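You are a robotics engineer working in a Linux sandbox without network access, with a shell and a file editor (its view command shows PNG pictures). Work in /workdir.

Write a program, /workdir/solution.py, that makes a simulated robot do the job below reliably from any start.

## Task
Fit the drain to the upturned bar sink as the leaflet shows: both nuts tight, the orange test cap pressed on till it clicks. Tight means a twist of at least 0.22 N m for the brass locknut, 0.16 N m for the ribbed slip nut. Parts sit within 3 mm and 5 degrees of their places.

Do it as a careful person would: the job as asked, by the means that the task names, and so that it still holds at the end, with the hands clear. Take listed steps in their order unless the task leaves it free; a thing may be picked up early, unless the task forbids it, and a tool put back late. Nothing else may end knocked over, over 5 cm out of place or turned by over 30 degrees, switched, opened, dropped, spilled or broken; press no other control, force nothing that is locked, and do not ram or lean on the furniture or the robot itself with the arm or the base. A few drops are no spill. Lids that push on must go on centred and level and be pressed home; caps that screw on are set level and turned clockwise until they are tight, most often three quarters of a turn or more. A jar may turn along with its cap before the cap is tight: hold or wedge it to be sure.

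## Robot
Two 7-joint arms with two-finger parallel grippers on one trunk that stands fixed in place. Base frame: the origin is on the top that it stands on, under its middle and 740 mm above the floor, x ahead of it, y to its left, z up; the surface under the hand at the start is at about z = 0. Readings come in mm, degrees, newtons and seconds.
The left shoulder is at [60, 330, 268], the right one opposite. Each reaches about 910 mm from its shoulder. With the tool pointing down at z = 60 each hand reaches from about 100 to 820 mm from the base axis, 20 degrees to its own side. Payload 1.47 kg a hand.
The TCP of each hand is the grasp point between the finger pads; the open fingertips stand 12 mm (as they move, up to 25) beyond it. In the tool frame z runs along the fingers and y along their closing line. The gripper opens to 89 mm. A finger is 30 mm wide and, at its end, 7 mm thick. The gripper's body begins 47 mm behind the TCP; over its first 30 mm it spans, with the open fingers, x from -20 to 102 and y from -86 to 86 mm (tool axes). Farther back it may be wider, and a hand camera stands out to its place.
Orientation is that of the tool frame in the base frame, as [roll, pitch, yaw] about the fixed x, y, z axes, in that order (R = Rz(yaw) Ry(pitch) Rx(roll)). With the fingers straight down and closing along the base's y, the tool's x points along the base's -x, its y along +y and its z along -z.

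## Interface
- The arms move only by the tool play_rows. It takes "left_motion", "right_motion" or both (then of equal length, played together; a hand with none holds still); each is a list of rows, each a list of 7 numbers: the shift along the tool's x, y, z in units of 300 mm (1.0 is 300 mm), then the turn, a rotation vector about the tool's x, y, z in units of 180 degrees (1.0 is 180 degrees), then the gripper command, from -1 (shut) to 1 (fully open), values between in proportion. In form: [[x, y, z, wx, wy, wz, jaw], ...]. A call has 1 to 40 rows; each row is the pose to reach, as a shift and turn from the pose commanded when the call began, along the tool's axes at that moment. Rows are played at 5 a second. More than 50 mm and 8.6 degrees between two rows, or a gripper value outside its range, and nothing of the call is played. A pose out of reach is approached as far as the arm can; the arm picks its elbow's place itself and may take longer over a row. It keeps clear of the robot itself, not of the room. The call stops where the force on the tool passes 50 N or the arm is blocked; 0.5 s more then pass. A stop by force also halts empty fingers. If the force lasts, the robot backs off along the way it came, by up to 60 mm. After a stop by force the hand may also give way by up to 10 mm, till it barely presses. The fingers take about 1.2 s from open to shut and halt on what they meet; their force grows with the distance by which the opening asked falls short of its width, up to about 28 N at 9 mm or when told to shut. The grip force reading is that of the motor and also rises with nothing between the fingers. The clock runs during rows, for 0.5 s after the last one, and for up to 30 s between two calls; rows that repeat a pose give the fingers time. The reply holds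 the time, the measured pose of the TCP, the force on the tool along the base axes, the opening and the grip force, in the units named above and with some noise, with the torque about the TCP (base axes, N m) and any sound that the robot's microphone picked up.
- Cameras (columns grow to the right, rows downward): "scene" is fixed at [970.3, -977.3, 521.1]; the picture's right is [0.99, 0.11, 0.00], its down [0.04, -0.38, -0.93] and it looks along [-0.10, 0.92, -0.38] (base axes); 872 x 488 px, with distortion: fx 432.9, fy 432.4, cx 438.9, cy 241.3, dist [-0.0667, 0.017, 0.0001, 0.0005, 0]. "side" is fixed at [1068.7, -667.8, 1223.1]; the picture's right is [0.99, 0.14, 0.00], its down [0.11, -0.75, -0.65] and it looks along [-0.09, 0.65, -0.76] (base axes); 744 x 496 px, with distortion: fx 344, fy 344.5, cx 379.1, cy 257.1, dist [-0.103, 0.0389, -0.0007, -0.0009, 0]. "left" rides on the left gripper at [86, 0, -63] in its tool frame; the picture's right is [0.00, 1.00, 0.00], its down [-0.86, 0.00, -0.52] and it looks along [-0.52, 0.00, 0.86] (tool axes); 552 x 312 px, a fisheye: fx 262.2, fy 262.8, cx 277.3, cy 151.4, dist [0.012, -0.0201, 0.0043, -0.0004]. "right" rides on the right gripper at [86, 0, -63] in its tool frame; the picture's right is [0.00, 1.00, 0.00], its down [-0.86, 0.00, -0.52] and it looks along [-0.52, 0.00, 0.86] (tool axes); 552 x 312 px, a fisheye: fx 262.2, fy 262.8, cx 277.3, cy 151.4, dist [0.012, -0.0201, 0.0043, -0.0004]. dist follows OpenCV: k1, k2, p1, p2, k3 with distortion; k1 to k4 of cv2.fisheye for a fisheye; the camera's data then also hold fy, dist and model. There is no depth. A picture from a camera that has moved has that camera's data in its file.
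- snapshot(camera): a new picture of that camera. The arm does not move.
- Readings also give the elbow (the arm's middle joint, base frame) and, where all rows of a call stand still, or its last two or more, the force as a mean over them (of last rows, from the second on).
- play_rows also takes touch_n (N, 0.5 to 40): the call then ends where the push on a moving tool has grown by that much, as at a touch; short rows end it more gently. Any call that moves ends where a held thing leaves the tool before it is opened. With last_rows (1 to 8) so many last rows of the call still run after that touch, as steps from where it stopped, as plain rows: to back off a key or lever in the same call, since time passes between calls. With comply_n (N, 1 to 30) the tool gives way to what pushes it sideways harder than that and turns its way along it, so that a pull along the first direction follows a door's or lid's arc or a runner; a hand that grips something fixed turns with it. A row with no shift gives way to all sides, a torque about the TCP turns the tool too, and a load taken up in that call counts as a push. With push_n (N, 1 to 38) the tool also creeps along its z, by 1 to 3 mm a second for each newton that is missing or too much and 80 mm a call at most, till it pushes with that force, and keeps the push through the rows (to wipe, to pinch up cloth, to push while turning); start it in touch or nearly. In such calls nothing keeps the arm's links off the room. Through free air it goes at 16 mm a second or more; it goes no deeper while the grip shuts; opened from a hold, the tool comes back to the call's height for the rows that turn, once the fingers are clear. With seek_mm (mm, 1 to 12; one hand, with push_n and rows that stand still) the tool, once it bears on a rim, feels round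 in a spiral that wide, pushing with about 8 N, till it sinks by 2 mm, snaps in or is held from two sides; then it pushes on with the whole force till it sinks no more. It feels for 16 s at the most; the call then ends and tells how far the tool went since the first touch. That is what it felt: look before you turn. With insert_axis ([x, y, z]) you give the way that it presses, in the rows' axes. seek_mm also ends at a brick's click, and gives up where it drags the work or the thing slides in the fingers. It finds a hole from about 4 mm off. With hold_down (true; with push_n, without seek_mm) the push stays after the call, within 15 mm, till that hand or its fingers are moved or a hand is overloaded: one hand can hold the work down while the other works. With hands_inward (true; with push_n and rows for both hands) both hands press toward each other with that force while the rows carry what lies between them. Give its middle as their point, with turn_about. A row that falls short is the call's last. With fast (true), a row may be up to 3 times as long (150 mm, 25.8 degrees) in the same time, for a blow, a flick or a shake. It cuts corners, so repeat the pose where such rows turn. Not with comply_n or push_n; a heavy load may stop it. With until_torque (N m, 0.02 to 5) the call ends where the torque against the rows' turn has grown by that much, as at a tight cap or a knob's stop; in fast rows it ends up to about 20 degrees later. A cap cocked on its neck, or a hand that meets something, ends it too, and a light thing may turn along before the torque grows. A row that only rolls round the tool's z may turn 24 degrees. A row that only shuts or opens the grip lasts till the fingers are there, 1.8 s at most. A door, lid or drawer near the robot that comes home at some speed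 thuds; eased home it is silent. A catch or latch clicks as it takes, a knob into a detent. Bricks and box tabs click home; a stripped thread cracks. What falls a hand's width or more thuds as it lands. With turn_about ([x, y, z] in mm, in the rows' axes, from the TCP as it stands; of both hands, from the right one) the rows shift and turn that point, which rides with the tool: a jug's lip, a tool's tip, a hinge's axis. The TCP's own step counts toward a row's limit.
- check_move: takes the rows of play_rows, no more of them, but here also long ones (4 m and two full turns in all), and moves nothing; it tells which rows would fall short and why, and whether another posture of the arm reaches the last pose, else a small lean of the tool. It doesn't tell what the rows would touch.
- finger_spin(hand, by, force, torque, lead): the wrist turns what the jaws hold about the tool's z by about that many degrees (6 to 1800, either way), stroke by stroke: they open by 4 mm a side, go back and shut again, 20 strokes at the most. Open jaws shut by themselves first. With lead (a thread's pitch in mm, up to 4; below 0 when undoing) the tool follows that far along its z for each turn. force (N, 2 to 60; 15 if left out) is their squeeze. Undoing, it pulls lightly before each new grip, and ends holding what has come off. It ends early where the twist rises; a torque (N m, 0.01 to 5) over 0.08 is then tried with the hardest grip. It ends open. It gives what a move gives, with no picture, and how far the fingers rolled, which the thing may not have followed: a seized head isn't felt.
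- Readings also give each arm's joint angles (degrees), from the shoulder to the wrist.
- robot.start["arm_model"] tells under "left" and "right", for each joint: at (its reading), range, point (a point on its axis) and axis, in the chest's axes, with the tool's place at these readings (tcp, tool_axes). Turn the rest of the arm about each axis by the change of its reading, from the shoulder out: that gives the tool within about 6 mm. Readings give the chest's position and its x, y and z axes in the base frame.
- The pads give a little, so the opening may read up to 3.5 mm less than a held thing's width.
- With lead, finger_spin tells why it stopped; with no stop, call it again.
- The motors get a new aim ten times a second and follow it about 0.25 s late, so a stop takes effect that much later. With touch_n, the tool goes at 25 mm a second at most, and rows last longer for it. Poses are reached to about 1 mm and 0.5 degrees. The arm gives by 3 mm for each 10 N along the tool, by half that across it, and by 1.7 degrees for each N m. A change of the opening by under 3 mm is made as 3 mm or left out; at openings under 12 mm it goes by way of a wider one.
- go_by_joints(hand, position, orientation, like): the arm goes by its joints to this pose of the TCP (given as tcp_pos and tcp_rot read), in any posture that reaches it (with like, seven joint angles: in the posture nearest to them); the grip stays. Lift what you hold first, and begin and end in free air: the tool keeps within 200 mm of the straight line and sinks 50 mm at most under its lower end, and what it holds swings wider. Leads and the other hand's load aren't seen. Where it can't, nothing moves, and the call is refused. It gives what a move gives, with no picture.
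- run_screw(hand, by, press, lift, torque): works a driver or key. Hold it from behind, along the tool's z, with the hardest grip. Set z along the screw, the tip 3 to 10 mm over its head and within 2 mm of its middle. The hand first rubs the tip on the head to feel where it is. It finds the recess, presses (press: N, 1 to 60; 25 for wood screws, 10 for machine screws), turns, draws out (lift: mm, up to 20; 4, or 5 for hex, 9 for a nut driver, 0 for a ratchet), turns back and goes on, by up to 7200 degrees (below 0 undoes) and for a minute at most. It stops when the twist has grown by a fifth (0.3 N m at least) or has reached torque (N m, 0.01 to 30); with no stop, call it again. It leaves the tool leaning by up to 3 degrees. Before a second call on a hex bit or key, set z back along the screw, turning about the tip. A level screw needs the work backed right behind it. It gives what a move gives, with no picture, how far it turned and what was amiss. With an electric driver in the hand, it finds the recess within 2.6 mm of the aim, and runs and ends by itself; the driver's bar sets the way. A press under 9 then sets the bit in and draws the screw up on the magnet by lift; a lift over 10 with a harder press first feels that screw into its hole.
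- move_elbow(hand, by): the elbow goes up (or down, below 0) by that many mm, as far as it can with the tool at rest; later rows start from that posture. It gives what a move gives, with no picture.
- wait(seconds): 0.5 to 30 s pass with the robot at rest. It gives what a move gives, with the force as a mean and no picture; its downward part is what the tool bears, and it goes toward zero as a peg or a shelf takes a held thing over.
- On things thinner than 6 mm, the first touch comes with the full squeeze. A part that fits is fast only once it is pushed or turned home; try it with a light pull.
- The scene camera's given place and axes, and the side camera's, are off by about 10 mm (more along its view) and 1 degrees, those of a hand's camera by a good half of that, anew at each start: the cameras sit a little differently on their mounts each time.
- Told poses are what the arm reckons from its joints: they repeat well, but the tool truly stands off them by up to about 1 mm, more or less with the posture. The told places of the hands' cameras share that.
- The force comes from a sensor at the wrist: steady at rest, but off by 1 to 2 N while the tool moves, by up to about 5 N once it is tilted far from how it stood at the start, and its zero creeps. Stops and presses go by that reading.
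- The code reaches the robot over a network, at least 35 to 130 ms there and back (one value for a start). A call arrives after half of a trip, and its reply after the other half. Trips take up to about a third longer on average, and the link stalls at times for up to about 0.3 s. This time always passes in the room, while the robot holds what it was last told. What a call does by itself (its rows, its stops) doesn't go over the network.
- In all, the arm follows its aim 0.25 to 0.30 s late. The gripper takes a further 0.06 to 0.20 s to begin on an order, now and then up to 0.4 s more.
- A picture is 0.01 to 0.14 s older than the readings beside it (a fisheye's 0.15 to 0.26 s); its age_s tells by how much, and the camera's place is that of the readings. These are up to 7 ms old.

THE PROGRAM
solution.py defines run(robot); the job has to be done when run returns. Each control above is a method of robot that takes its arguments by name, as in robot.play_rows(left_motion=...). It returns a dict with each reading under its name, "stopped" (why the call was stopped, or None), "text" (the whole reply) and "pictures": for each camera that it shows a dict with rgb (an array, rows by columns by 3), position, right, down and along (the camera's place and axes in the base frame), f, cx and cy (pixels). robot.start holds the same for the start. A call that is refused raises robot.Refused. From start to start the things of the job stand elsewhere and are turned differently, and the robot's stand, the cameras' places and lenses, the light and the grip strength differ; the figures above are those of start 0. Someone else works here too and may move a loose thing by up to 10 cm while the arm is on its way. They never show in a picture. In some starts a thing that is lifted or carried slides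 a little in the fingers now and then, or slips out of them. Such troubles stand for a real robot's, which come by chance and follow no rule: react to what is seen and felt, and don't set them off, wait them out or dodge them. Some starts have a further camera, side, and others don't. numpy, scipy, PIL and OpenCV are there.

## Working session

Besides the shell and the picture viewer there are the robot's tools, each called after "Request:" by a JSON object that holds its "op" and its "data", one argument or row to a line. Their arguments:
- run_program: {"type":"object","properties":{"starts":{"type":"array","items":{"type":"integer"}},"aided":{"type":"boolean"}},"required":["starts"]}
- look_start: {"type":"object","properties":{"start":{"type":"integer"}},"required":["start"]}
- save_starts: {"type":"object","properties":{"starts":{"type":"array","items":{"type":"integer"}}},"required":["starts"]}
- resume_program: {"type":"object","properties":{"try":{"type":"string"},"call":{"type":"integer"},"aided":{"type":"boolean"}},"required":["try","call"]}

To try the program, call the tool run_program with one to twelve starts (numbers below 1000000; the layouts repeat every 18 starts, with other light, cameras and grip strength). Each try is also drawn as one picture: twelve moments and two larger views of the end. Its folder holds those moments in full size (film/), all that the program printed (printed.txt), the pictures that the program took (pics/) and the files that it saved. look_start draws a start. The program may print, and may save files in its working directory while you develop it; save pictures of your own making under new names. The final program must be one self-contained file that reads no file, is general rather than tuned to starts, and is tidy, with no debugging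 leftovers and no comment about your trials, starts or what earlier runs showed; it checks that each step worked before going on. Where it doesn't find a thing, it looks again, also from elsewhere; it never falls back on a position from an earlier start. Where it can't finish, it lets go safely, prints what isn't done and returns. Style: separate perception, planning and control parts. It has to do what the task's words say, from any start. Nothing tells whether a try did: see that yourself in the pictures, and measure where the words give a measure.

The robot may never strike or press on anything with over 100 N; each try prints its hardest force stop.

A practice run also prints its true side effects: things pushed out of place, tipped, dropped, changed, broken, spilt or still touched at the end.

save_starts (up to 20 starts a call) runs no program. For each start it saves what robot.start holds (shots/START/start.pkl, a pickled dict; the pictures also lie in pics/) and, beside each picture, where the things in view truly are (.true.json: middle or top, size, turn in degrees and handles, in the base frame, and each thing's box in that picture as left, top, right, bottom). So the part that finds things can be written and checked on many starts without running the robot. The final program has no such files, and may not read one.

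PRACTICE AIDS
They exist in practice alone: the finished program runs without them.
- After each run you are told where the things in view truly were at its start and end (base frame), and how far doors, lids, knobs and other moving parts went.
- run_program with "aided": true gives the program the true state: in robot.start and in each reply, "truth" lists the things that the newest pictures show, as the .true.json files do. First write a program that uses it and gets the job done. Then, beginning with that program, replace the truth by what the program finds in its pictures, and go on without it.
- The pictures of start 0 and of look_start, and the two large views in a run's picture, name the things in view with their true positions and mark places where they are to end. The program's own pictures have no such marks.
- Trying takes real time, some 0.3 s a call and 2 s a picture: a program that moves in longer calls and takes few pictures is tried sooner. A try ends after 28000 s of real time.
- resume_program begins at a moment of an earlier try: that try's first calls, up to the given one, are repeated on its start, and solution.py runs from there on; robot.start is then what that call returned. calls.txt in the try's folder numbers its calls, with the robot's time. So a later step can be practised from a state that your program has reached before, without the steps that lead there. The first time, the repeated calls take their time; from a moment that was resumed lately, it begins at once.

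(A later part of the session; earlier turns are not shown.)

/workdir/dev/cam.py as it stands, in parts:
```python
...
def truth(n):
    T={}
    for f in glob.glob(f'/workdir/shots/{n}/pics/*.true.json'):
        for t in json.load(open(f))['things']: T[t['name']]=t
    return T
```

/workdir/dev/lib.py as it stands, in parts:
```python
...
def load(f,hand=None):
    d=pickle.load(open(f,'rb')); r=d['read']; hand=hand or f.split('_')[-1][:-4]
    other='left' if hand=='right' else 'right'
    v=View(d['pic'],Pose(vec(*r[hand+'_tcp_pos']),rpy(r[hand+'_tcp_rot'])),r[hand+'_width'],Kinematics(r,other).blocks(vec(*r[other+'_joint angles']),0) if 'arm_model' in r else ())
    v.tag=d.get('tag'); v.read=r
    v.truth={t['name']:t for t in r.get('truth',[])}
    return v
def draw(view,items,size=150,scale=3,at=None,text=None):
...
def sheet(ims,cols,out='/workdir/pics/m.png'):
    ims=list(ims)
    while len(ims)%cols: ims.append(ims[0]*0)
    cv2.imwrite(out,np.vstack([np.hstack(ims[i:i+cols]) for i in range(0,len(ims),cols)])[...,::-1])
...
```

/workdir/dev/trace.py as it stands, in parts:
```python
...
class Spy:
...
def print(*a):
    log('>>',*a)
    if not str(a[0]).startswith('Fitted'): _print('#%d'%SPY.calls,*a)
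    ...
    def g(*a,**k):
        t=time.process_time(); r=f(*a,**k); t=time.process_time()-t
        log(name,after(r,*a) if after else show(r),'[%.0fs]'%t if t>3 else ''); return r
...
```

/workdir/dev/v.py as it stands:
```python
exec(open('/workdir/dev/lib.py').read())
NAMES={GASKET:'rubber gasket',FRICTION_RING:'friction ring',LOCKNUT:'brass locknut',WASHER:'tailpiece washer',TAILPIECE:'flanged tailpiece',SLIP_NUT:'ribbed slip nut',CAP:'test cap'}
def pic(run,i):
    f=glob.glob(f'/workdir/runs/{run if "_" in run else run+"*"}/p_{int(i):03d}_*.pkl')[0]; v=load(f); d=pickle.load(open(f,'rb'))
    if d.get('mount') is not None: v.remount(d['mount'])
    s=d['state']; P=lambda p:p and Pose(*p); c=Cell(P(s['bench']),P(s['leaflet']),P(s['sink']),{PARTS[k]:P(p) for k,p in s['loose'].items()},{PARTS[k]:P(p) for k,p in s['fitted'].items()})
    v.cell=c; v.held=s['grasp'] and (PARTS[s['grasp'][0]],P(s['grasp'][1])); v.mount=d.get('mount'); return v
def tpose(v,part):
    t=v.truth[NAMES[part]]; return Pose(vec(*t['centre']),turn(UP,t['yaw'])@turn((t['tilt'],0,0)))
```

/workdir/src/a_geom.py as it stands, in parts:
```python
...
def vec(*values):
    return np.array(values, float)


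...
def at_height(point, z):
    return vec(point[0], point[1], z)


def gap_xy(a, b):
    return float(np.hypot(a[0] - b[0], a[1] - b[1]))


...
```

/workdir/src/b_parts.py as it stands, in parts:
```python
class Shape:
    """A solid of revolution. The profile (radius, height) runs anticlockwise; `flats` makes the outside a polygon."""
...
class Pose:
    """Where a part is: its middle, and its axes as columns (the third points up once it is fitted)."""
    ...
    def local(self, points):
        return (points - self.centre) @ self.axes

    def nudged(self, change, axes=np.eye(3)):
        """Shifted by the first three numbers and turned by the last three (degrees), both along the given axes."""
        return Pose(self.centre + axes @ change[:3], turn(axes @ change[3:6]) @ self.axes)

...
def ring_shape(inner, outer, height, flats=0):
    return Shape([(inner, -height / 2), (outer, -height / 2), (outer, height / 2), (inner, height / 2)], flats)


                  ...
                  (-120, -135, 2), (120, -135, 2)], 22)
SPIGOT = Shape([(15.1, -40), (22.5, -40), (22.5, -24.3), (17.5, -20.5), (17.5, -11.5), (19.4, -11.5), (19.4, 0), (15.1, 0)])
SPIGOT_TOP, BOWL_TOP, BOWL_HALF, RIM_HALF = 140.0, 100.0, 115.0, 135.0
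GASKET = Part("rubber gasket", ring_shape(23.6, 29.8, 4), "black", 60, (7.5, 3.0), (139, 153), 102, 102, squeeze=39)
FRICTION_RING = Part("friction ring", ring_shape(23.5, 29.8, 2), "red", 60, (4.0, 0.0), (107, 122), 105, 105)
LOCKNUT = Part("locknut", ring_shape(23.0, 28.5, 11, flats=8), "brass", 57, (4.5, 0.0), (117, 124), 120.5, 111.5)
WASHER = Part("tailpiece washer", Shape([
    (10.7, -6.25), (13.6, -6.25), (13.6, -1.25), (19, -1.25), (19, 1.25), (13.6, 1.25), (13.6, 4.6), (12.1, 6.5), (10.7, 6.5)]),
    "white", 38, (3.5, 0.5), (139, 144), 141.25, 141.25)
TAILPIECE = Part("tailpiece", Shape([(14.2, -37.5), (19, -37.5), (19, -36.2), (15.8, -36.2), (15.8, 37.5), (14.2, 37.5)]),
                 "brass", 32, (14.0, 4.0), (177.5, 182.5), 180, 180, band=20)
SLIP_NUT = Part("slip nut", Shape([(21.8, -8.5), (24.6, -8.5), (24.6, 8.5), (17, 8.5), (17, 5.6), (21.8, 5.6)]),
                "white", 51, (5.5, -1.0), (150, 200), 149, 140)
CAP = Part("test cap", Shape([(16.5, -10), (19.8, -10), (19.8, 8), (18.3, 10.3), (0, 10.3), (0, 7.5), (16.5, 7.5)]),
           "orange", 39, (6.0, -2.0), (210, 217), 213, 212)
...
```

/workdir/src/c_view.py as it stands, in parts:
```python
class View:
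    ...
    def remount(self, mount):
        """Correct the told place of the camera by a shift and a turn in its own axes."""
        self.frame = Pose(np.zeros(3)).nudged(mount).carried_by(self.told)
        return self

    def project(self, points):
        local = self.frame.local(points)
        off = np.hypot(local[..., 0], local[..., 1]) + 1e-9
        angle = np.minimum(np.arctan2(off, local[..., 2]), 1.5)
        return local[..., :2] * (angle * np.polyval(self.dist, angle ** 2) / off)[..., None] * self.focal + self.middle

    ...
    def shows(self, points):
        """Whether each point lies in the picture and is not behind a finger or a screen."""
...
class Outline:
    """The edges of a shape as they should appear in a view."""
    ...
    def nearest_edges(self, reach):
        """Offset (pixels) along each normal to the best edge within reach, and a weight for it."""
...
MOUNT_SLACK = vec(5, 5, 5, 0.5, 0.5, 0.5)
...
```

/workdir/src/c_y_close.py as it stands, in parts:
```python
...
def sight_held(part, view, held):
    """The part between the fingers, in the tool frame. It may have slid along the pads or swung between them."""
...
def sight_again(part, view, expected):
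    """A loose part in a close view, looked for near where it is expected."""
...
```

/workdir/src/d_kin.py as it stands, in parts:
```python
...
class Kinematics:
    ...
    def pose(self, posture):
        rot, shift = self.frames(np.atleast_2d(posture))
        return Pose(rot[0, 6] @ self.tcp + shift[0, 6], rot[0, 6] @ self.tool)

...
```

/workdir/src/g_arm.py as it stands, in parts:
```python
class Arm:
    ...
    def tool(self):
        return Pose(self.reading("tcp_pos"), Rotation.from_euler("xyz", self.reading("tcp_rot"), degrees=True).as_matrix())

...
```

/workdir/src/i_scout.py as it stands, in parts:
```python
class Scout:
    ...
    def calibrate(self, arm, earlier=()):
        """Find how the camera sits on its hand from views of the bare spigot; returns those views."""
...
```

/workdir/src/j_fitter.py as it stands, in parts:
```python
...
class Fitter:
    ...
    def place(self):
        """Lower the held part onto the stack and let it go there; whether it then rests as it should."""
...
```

View /workdir/pics/m.png

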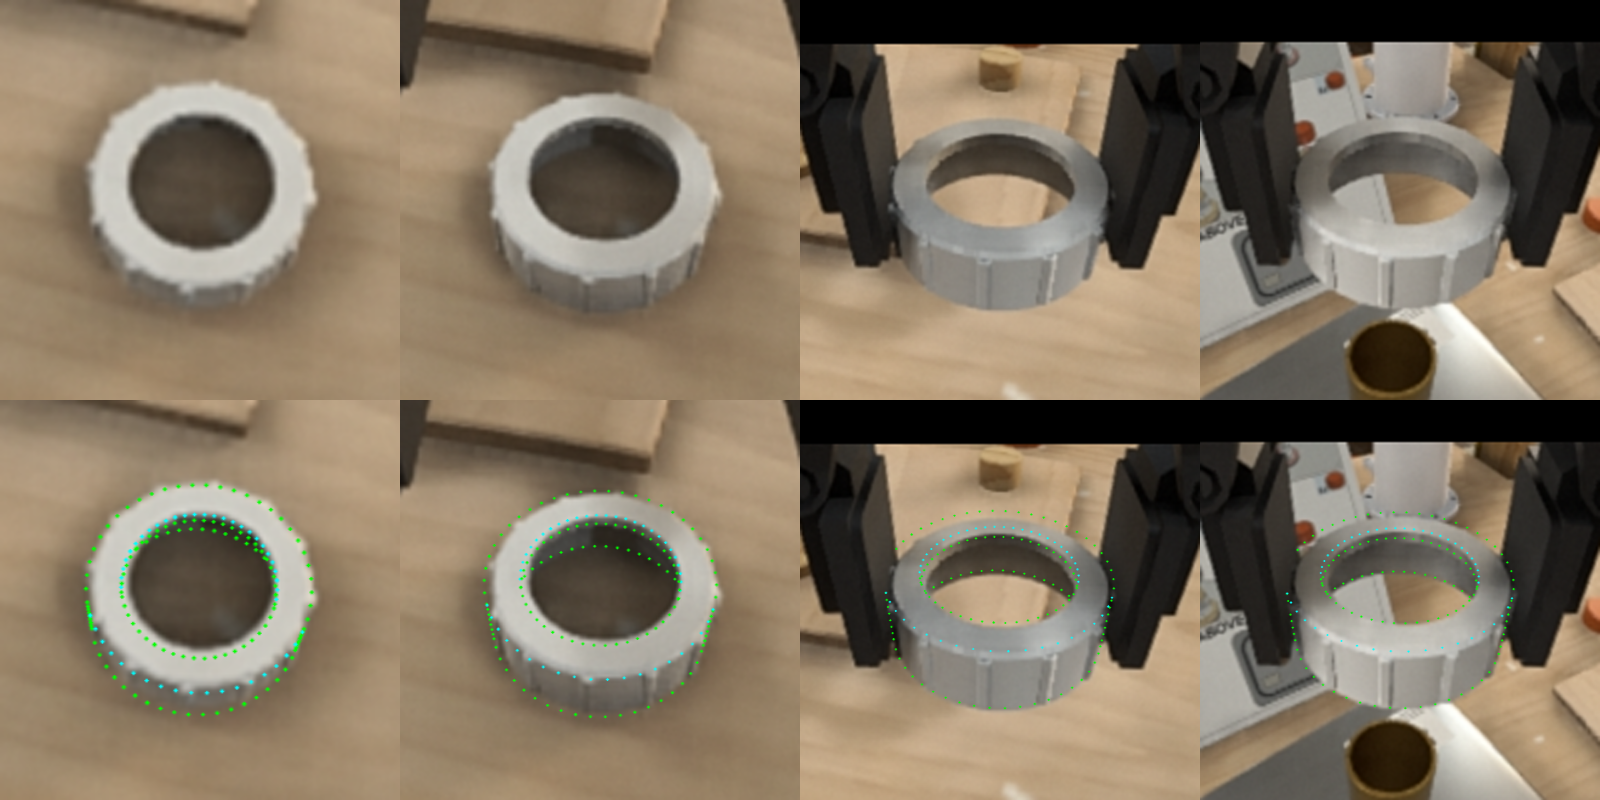

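```bash
cd /workdir; cat > dev/ba.py <<'E'
# bundle adjustment of part profiles and camera mounts against the true poses
exec(open('/workdir/dev/v.py').read())
import scipy.sparse as sp
MAKE={
 'spigot':(lambda a,b,c,d,e,f,g:Shape([(a,-40),(b,-40),(b,c),(d,e),(d,f),(g,f),(g,0),(a,0)]),[15.1,22.5,-24.3,17.5,-20.5,-11.5,19.4]),
 GASKET:(lambda a,b:ring_shape(a,b,4),[23.6,29.8]),
 FRICTION_RING:(lambda a,b:ring_shape(a,b,2),[23.5,29.8]),
 LOCKNUT:(lambda a,b,h:ring_shape(a,b,h,8),[23,28.5,11]),
 WASHER:(lambda a,b,c,d,e,f,g:Shape([(a,-6.25),(b,-6.25),(b,-g),(c,-g),(c,g),(b,g),(b,d),(e,f),(a,f)]),[10.7,13.6,19,4.6,12.1,6.5,1.25]),
 TAILPIECE:(lambda a,b,c,d:Shape([(a,-37.5),(b,-37.5),(b,d),(c,d),(c,37.5),(a,37.5)]),[14.2,19,15.8,-36.2]),
 SLIP_NUT:(lambda a,b,c,d,e,f:Shape([(a,-e),(b,-e),(b,f),(c,f),(c,d),(a,d)]),[20.8,23.7,16.3,5.6,8.5,8.5]),
 CAP:(lambda a,b,c,d,e,f:Shape([(a,-f),(b,-f),(b,c),(d,e),(0,e),(0,7.5),(a,7.5)]),[16.5,19.8,8,18.3,10.3,10])}
def gather(runs):
    items=[]
    for run in runs:
        for f in sorted(glob.glob(f'/workdir/runs/{run}/p_*.pkl')):
            i=int(f.split('_')[-2]); hand=f.split('_')[-1][:-4]; v=pic(run,i); v.key=(run,hand); v.i=i
            if 'upturned bar sink' not in v.truth: continue
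            sink=Pose(at_height(v.truth['upturned bar sink']['centre'],140))
            on=[p for p in NAMES if NAMES[p] in v.truth and gap_xy(v.truth[NAMES[p]]['centre'],sink.centre)<8 and p in v.cell.fitted]
            if 'calibrate' in v.tag and np.linalg.norm(v.frame.centre-sink.centre)<330: items.append(['spigot',v,sink,(run,'sink'),0.01,[]])
            for p in NAMES:
                if NAMES[p] not in v.truth: continue
                po=tpose(v,p); held=v.held and v.held[0] is p
                if np.linalg.norm(po.centre-v.frame.centre)>215 or v.truth[NAMES[p]]['tilt']>2 or (held and p is GASKET): continue
                if p in on and p is not on[-1] or p in on and v.held: continue
                if not v.shows(po.place(vec(0,0,p.shape.high))[None])[0]: continue
                oth=[(SPIGOT,sink)]+[(q.shape,tpose(v,q)) for q in on if q is not p] if p in on else []
                items.append([p,v,po,None,0.7,oth])
    return items
def ba(items,its=6,free=True):
    keys=sorted({it[1].key for it in items}); mounts={k:next(it[1].mount for it in items[::-1] if it[1].key==k and it[1].mount is not None).copy() for k in keys}; m0={k:m.copy() for k,m in mounts.items()}
    vals={k:np.array(v[1],float) for k,v in MAKE.items()}; off={}; n=0
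    for k in vals: off[k]=n; n+=len(vals[k])
    for k in keys: off[k]=n; n+=6
    dl=np.zeros((len(items),6)); base=n; N=n+6*len(items)
    for it in range(its):
        H=np.zeros((N,N)); g=np.zeros(N); shapes={k:MAKE[k][0](*vals[k]) for k in vals}; dsh={k:[MAKE[k][0](*(vals[k]+0.05*e)).profile-shapes[k].profile for e in np.eye(len(vals[k]))] for k in vals}
        for k in vals:
            for a in range(len(vals[k])): H[off[k]+a,off[k]+a]+=1 if free else 1e6; g[off[k]+a]+=MAKE[k][1][a]-vals[k][a]
        for k in keys:
            s=slice(off[k],off[k]+6); H[s,s]+=np.diag(MOUNT_SLACK**-2.); g[s]-=mounts[k]/MOUNT_SLACK**2
        for j,(p,v,po0,_,ts,oth) in enumerate(items):
            s=slice(base+6*j,base+6*j+6); w6=vec(.55,.55,.4,ts,ts,2)**-2; H[s,s]+=np.diag(w6); g[s]-=dl[j]*w6
            v.remount(mounts[v.key]); po=po0.nudged(dl[j]); sh=shapes[p]; o=Outline(sh,po,v,oth)
            if len(o.points)<12: continue
            y,w=o.nearest_edges([4,3,2,1.5][min(it,3)]); w=0.3*w/(1+(y/[3,2,1,0.7][min(it,3)])**2)**2
            D=lambda q:np.sum((v.project(q)-o.pixels)*o.normals,1)/0.05
            r=np.hypot(o.points[:,0],o.points[:,1]); rr=np.minimum(r,sh.radius); d=np.abs(rr[:,None]-sh.profile[:,0])*100+np.abs(o.points[:,2,None]-sh.profile[:,1]); vi=d.argmin(1); onv=d.min(1)<0.01
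            cols=[];idx=[]
            for a,dp in enumerate(dsh[p]):
                dp=dp[vi].copy(); dp[~onv,1]=0; cols.append(D(po.place(o.points+np.column_stack([o.points[:,:2]/r[:,None]*dp[:,:1],dp[:,1]])))); idx.append(off[p]+a)
            for a in range(6): cols.append(D(po0.nudged(dl[j]+0.05*np.eye(6)[a]).place(o.points))); idx.append(base+6*j+a)
            for a in range(6): v.remount(mounts[v.key]+0.05*np.eye(6)[a]); cols.append(D(po.place(o.points))); idx.append(off[v.key]+a)
            v.remount(mounts[v.key]); J=np.column_stack(cols); H[np.ix_(idx,idx)]+=J.T*w@J; g[idx]+=J.T@(w*y)
        x=np.linalg.solve(H,g)
        for k in vals: vals[k]+=x[off[k]:off[k]+len(vals[k])]
        for k in keys: mounts[k]+=x[off[k]:off[k]+6]
        dl+=x[base:].reshape(-1,6)
    for k in vals:
        js=[j for j,i in enumerate(items) if i[0]==k]
        if js: print(getattr(k,'name',k),len(js),vals[k],'was',MAKE[k][1],'mean d',dl[js,:3].mean(0),'sd',dl[js,:3].std(0))
    for k in keys: print(k,mounts[k],'minus calibrated',mounts[k]-m0[k])
    return vals,mounts,dl
if __name__=='__main__':
    items=gather([d.split('/')[-1] for a in sys.argv[1:] for d in sorted(glob.glob('/workdir/runs/'+a+'*'))]); vals,mounts,dl=ba(items)
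    pickle.dump(mounts,open('/workdir/dev/mounts.pkl','wb'))
E
python dev/ba.py 025
```

```text
spigot 8 [ 15.12  22.95 -24.2   18.93 -20.89 -11.69  19.66] was [15.1, 22.5, -24.3, 17.5, -20.5, -11.5, 19.4] mean d [ 0.03  0.16 -0.02] sd [0.37 0.37 0.1 ]
rubber gasket 1 [23.63 29.77] was [23.6, 29.8] mean d [-0.43 -0.21  0.03] sd [0. 0. 0.]
friction ring 3 [23.54 29.67] was [23.5, 29.8] mean d [-0.14  0.09 -0.11] sd [0.4  0.08 0.08]
locknut 7 [23.07 28.54 10.68] was [23, 28.5, 11] mean d [-0.23  0.06 -0.  ] sd [0.2  0.24 0.06]
tailpiece washer 5 [10.8  13.64 19.08  4.24 10.8   6.23  1.11] was [10.7, 13.6, 19, 4.6, 12.1, 6.5, 1.25] mean d [-0.28  0.16  0.01] sd [0.16 0.53 0.13]
tailpiece 4 [ 14.51  18.83  15.71 -36.94] was [14.2, 19, 15.8, -36.2] mean d [-0.12 -0.04  0.13] sd [0.25 0.2  0.13]
slip nut 6 [22.51 23.76 16.45  5.65  9.1   8.53] was [20.8, 23.7, 16.3, 5.6, 8.5, 8.5] mean d [ 0.11  0.11 -0.01] sd [0.23 0.15 0.21]
test cap 6 [16.5  19.76  8.32 17.9  10.46  9.5 ] was [16.5, 19.8, 8, 18.3, 10.3, 10] mean d [-0.02 -0.1   0.03] sd [0.26 0.25 0.13]
('025_start0', 'left') [ 4.37 -4.27 -2.89  0.04  0.09 -0.14] minus calibrated [ 0.04  0.43 -1.89  0.19  0.1  -0.25]
('025_start0', 'right') [-3.31  1.91 -9.17  0.47 -0.39  0.26] minus calibrated [ 1.41  0.32 -1.59  0.11 -0.28 -0.08]
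```

```bash
cd /workdir; cat > dev/g2.py <<'E'
exec(open('/workdir/dev/ba.py').read().split("if __name__")[0])
items=gather(['025_start0']); vals,mounts,dl=ba(items)
ims=[];top=[]
for j,(p,v,po,_,ts,oth) in enumerate(items):
    if (p,v.i) in (('spigot',4),('spigot',9),(SLIP_NUT,40),(WASHER,30)):
        v.remount(mounts[v.key]); po=po.nudged(dl[j]); sh=MAKE[p][0](*vals[p]); at=po.place(vec(0,0,(sh.low+sh.high)/2)); sz=96 if p=='spigot' else 134
        top.append(cv2.resize(draw(v,[],size=sz,at=at,scale=5),(420,420))); ims.append(cv2.resize(draw(v,[(sh,po)],size=sz,at=at,scale=5),(420,420)))
sheet(top+ims,4)
E
python dev/g2.py >/dev/null
```

```text
(no output)
```

View /workdir/pics/m.png

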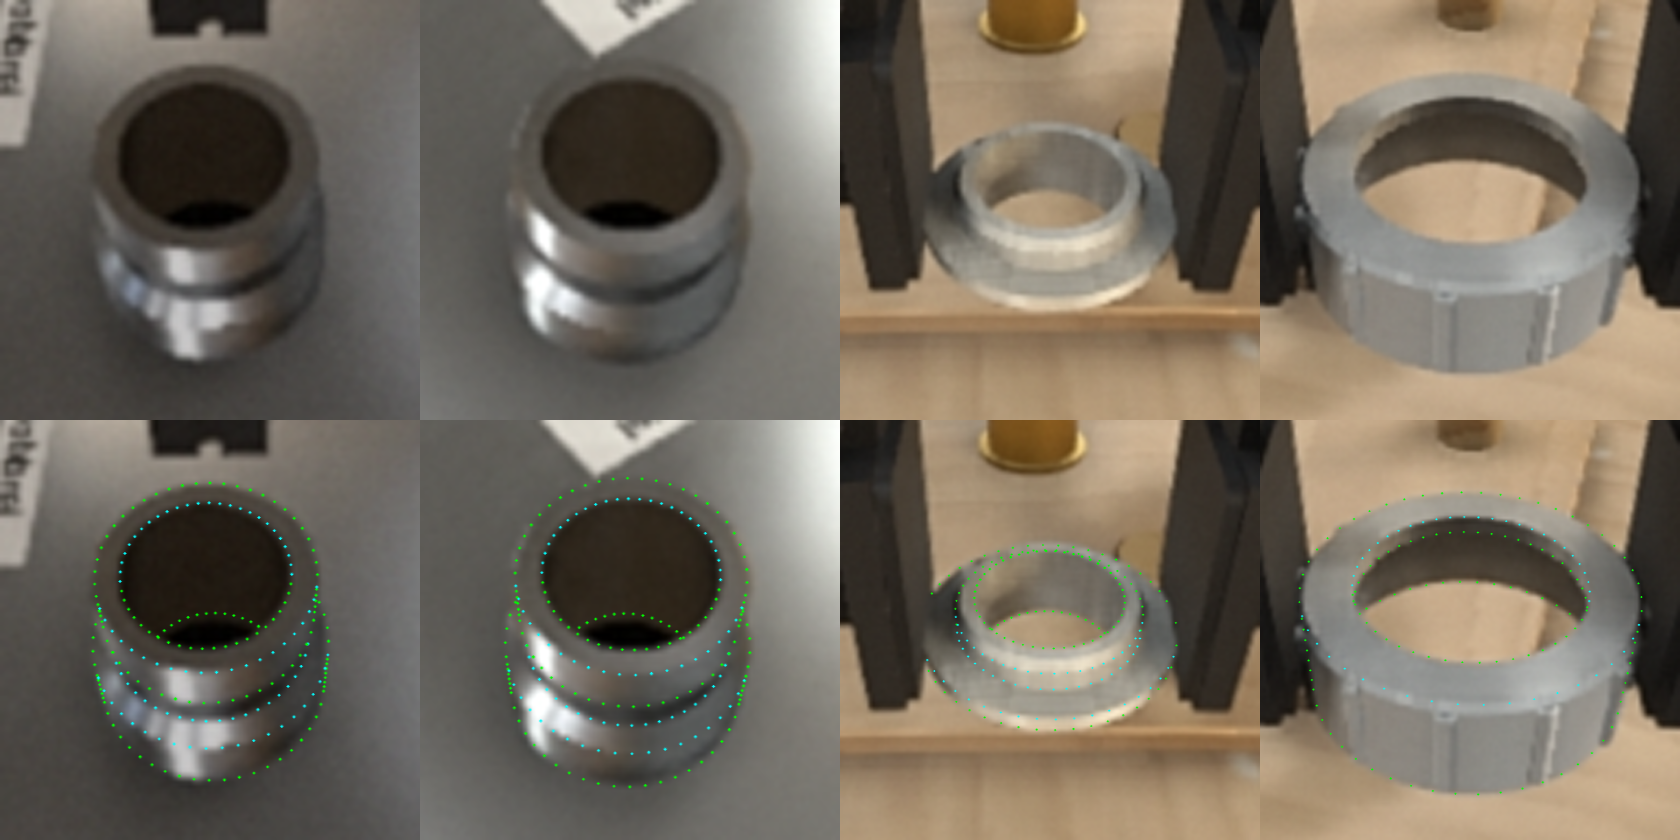

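```bash
cd /workdir; python - <<'E'
import re
s=open('dev/ba.py').read()
s=s.replace("(lambda a,b,c,d,e,f,g:Shape([(a,-40),(b,-40),(b,c),(d,e),(d,f),(g,f),(g,0),(a,0)]),[15.1,22.5,-24.3,17.5,-20.5,-11.5,19.4])","(lambda a,b,c,d,e,f,g,h:Shape([(a,h),(b,-40),(b,c),(d,e),(d,f),(g,f),(g,0),(a,0)]),[15.1,22.7,-24.3,18.5,-20.5,-11.5,19.6,-44])")
s=s.replace("(lambda a,b,c,d,e,f,g:Shape([(a,-6.25),(b,-6.25),(b,-g),(c,-g),(c,g),(b,g),(b,d),(e,f),(a,f)]),[10.7,13.6,19,4.6,12.1,6.5,1.25])","(lambda a,b,c,d,f,g:Shape([(a,-6.25),(b,-6.25),(b,-g),(c,-g),(c,g),(b,g),(b,d),(12.3,f),(a,f)]),[10.7,13.6,19,4.4,6.25,1.25])")
s=s.replace("[20.8,23.7,16.3,5.6,8.5,8.5]","[21.8,23.7,16.4,5.6,9,8.5]")
open('dev/ba.py','w').write(s)
E
python dev/ba.py 025
```

```text
spigot 8 [ 15.15  22.98 -24.24  19.36 -20.24 -11.9   19.66 -43.73] was [15.1, 22.7, -24.3, 18.5, -20.5, -11.5, 19.6, -44] mean d [ 0.02  0.16 -0.02] sd [0.39 0.38 0.1 ]
rubber gasket 1 [23.63 29.77] was [23.6, 29.8] mean d [-0.44 -0.2   0.03] sd [0. 0. 0.]
friction ring 3 [23.53 29.66] was [23.5, 29.8] mean d [-0.14  0.08 -0.11] sd [0.39 0.09 0.08]
locknut 7 [23.07 28.54 10.69] was [23, 28.5, 11] mean d [-0.23  0.06 -0.  ] sd [0.19 0.24 0.07]
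tailpiece washer 5 [10.77 13.8  19.08  4.57  6.23  1.09] was [10.7, 13.6, 19, 4.4, 6.25, 1.25] mean d [-0.22  0.15  0.02] sd [0.16 0.5  0.12]
tailpiece 4 [ 14.5   18.83  15.7  -36.91] was [14.2, 19, 15.8, -36.2] mean d [-0.12 -0.03  0.11] sd [0.25 0.2  0.12]
slip nut 6 [22.8  23.73 16.46  5.63  9.34  8.49] was [21.8, 23.7, 16.4, 5.6, 9, 8.5] mean d [ 0.1   0.11 -0.01] sd [0.23 0.16 0.22]
test cap 6 [16.5  19.76  8.3  17.89 10.44  9.51] was [16.5, 19.8, 8, 18.3, 10.3, 10] mean d [-0.02 -0.09  0.02] sd [0.25 0.25 0.13]
('025_start0', 'left') [ 4.31 -4.22 -2.83  0.07  0.1  -0.14] minus calibrated [-0.02  0.47 -1.83  0.22  0.11 -0.25]
('025_start0', 'right') [-3.31  2.05 -9.18  0.52 -0.39  0.27] minus calibrated [ 1.4   0.45 -1.6   0.16 -0.27 -0.07]
```

```bash
cd /workdir; python - <<'E'
s=open('src/b_parts.py').read()
s=s.replace("SPIGOT = Shape([(15.1, -40), (22.5, -40), (22.5, -24.3), (17.5, -20.5), (17.5, -11.5), (19.4, -11.5), (19.4, 0), (15.1, 0)])",
"SPIGOT = Shape([(15.15, -43.7), (22.9, -40), (22.9, -24.3), (19.2, -20.3), (19.2, -11.9), (19.65, -11.9), (19.65, 0), (15.15, 0)])")
s=s.replace("(10.7, -6.25), (13.6, -6.25), (13.6, -1.25), (19, -1.25), (19, 1.25), (13.6, 1.25), (13.6, 4.6), (12.1, 6.5), (10.7, 6.5)","(10.8, -6.25), (13.7, -6.25), (13.7, -1.2), (19, -1.2), (19, 1.2), (13.7, 1.2), (13.7, 4.6), (12.3, 6.25), (10.8, 6.25)")
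s=s.replace("[(14.2, -37.5), (19, -37.5), (19, -36.2), (15.8, -36.2), (15.8, 37.5), (14.2, 37.5)]","[(14.5, -37.5), (18.9, -37.5), (18.9, -36.5), (15.75, -36.5), (15.75, 37.5), (14.5, 37.5)]")
s=s.replace("[(21.8, -8.5), (24.6, -8.5), (24.6, 8.5), (17, 8.5), (17, 5.6), (21.8, 5.6)]","[(22.2, -9.1), (23.7, -9.1), (23.7, 8.5), (16.45, 8.5), (16.45, 5.6), (22.2, 5.6)]")
s=s.replace("[(16.5, -10), (19.8, -10), (19.8, 8), (18.3, 10.3), (0, 10.3), (0, 7.5), (16.5, 7.5)]","[(16.5, -9.7), (19.75, -9.7), (19.75, 8.3), (18, 10.3), (0, 10.3), (0, 7.5), (16.5, 7.5)]")
s=s.replace('"white", 51, (5.5','"white", 50, (5.5').replace("ring_shape(23.0, 28.5, 11, flats=8)","ring_shape(23.05, 28.5, 10.8, flats=8)")
open('src/b_parts.py','w').write(s)
E
cat > dev/g3.py <<'E'
# replay calibration and the close sightings of a run with the present perception
exec(open('/workdir/dev/v.py').read())
BA=pickle.load(open('/workdir/dev/mounts.pkl','rb'))
for run in [d.split('/')[-1] for a in sys.argv[1:] for d in sorted(glob.glob('/workdir/runs/'+a+'*'))]:
    fs=sorted(glob.glob(f'/workdir/runs/{run}/p_*.pkl')); V=[pic(run,i+1) for i in range(len(fs))]; M={}
    for v,f in zip(V,fs): v.hand=f.split('_')[-1][:-4]
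    for hand in ('right','left'):
        vs=[v for v in V if v.hand==hand and v.mount is None]
        if not vs: continue
        m,s=calibrate(vs,vs[-1].cell.sink); M[hand]=m; print(run,hand,m-BA.get((run,hand),0),s.centre,vs[-1].truth['upturned bar sink']['centre'])
    for i,v in enumerate(V):
        if v.mount is None: continue
        v.remount(M[v.hand])
        if v.held and v.held[0] is not GASKET:
            p=v.held[0]; t=v.tool.local(tpose(v,p).centre); h=Pose(t*vec(1,0,1),v.held[1].axes); s=sight_held(p,v,h); print('  ',i+1,p.name,'held err',s.pose.centre-t,'%.2f'%s.score)
        elif 'look_closer' in v.tag:
            p=min(v.cell.loose,key=lambda p:np.linalg.norm(v.cell.loose[p].centre-v.tool.centre)); s=sight_again(p,v,v.cell.loose[p]); print('  ',i+1,p.name,'loose err',s.pose.centre-tpose(v,p).centre,'%.2f'%s.score)
E
python dev/g3.py 025
```

```text
025_start0 right [-1.19 -0.23  0.34 -0.08  0.2   0.29] [491.6   36.91 140.  ] [492.0, 37.0, 70.0]
025_start0 left [-0.02 -0.38  0.06 -0.16 -0.09  0.21] [492.29  37.89 140.  ] [492.0, 37.0, 70.0]
   11 rubber gasket loose err [-1.05 -0.62 -0.  ] 1.50
   12 rubber gasket loose err [-1.14 -0.41 -0.01] 1.72
   16 friction ring loose err [-0.87 -0.32 -0.  ] 1.69
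   17 friction ring loose err [-0.88  0.08  0.  ] 1.68
   18 friction ring held err [-0.18 -1.43  0.69] 1.76
   19 friction ring held err [-0.47 -0.38  1.05] 1.70
   21 locknut loose err [-1.19 -0.07 -0.6 ] 1.26
   22 locknut loose err [-1.11 -0.05 -0.59] 1.42
   23 locknut held err [-0.29 -1.07  0.38] 1.87
   24 locknut held err [-0.03 -0.87  0.29] 1.78
   28 tailpiece washer loose err [-0.55 -0.73  0.25] 1.23
   29 tailpiece washer loose err [-0.57 -0.38  0.25] 1.25
   30 tailpiece washer held err [ 0.13 -0.85  0.24] 1.44
   31 tailpiece washer held err [ 0.15  0.36 -0.02] 1.21
   33 tailpiece loose err [-1.17 -0.54 -0.49] 1.63
   34 tailpiece loose err [-0.44 -0.12 -0.48] 1.59
   35 tailpiece held err [-0.73 -0.29 -0.11] 1.60
   36 tailpiece held err [-0.04 -0.41 -0.04] 1.57
   38 slip nut loose err [-0.22  0.9   3.13] 1.51
   39 slip nut loose err [-0.44  0.86  0.1 ] 1.44
   40 slip nut held err [ 0.4  -0.35  0.59] 1.62
   41 slip nut held err [-0.04 -0.6   0.03] 1.61
   42 slip nut held err [ 0.24 -0.59  0.29] 1.60
   43 slip nut held err [-0.33 -0.32  0.  ] 1.58
   47 test cap loose err [-0.51 -1.24 -0.29] 1.70
   48 test cap loose err [-0.59 -0.04 -0.29] 1.68
   49 test cap held err [-0.52 -0.17  0.1 ] 1.45
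   50 test cap held err [-0.1  -0.7   0.32] 1.61
```

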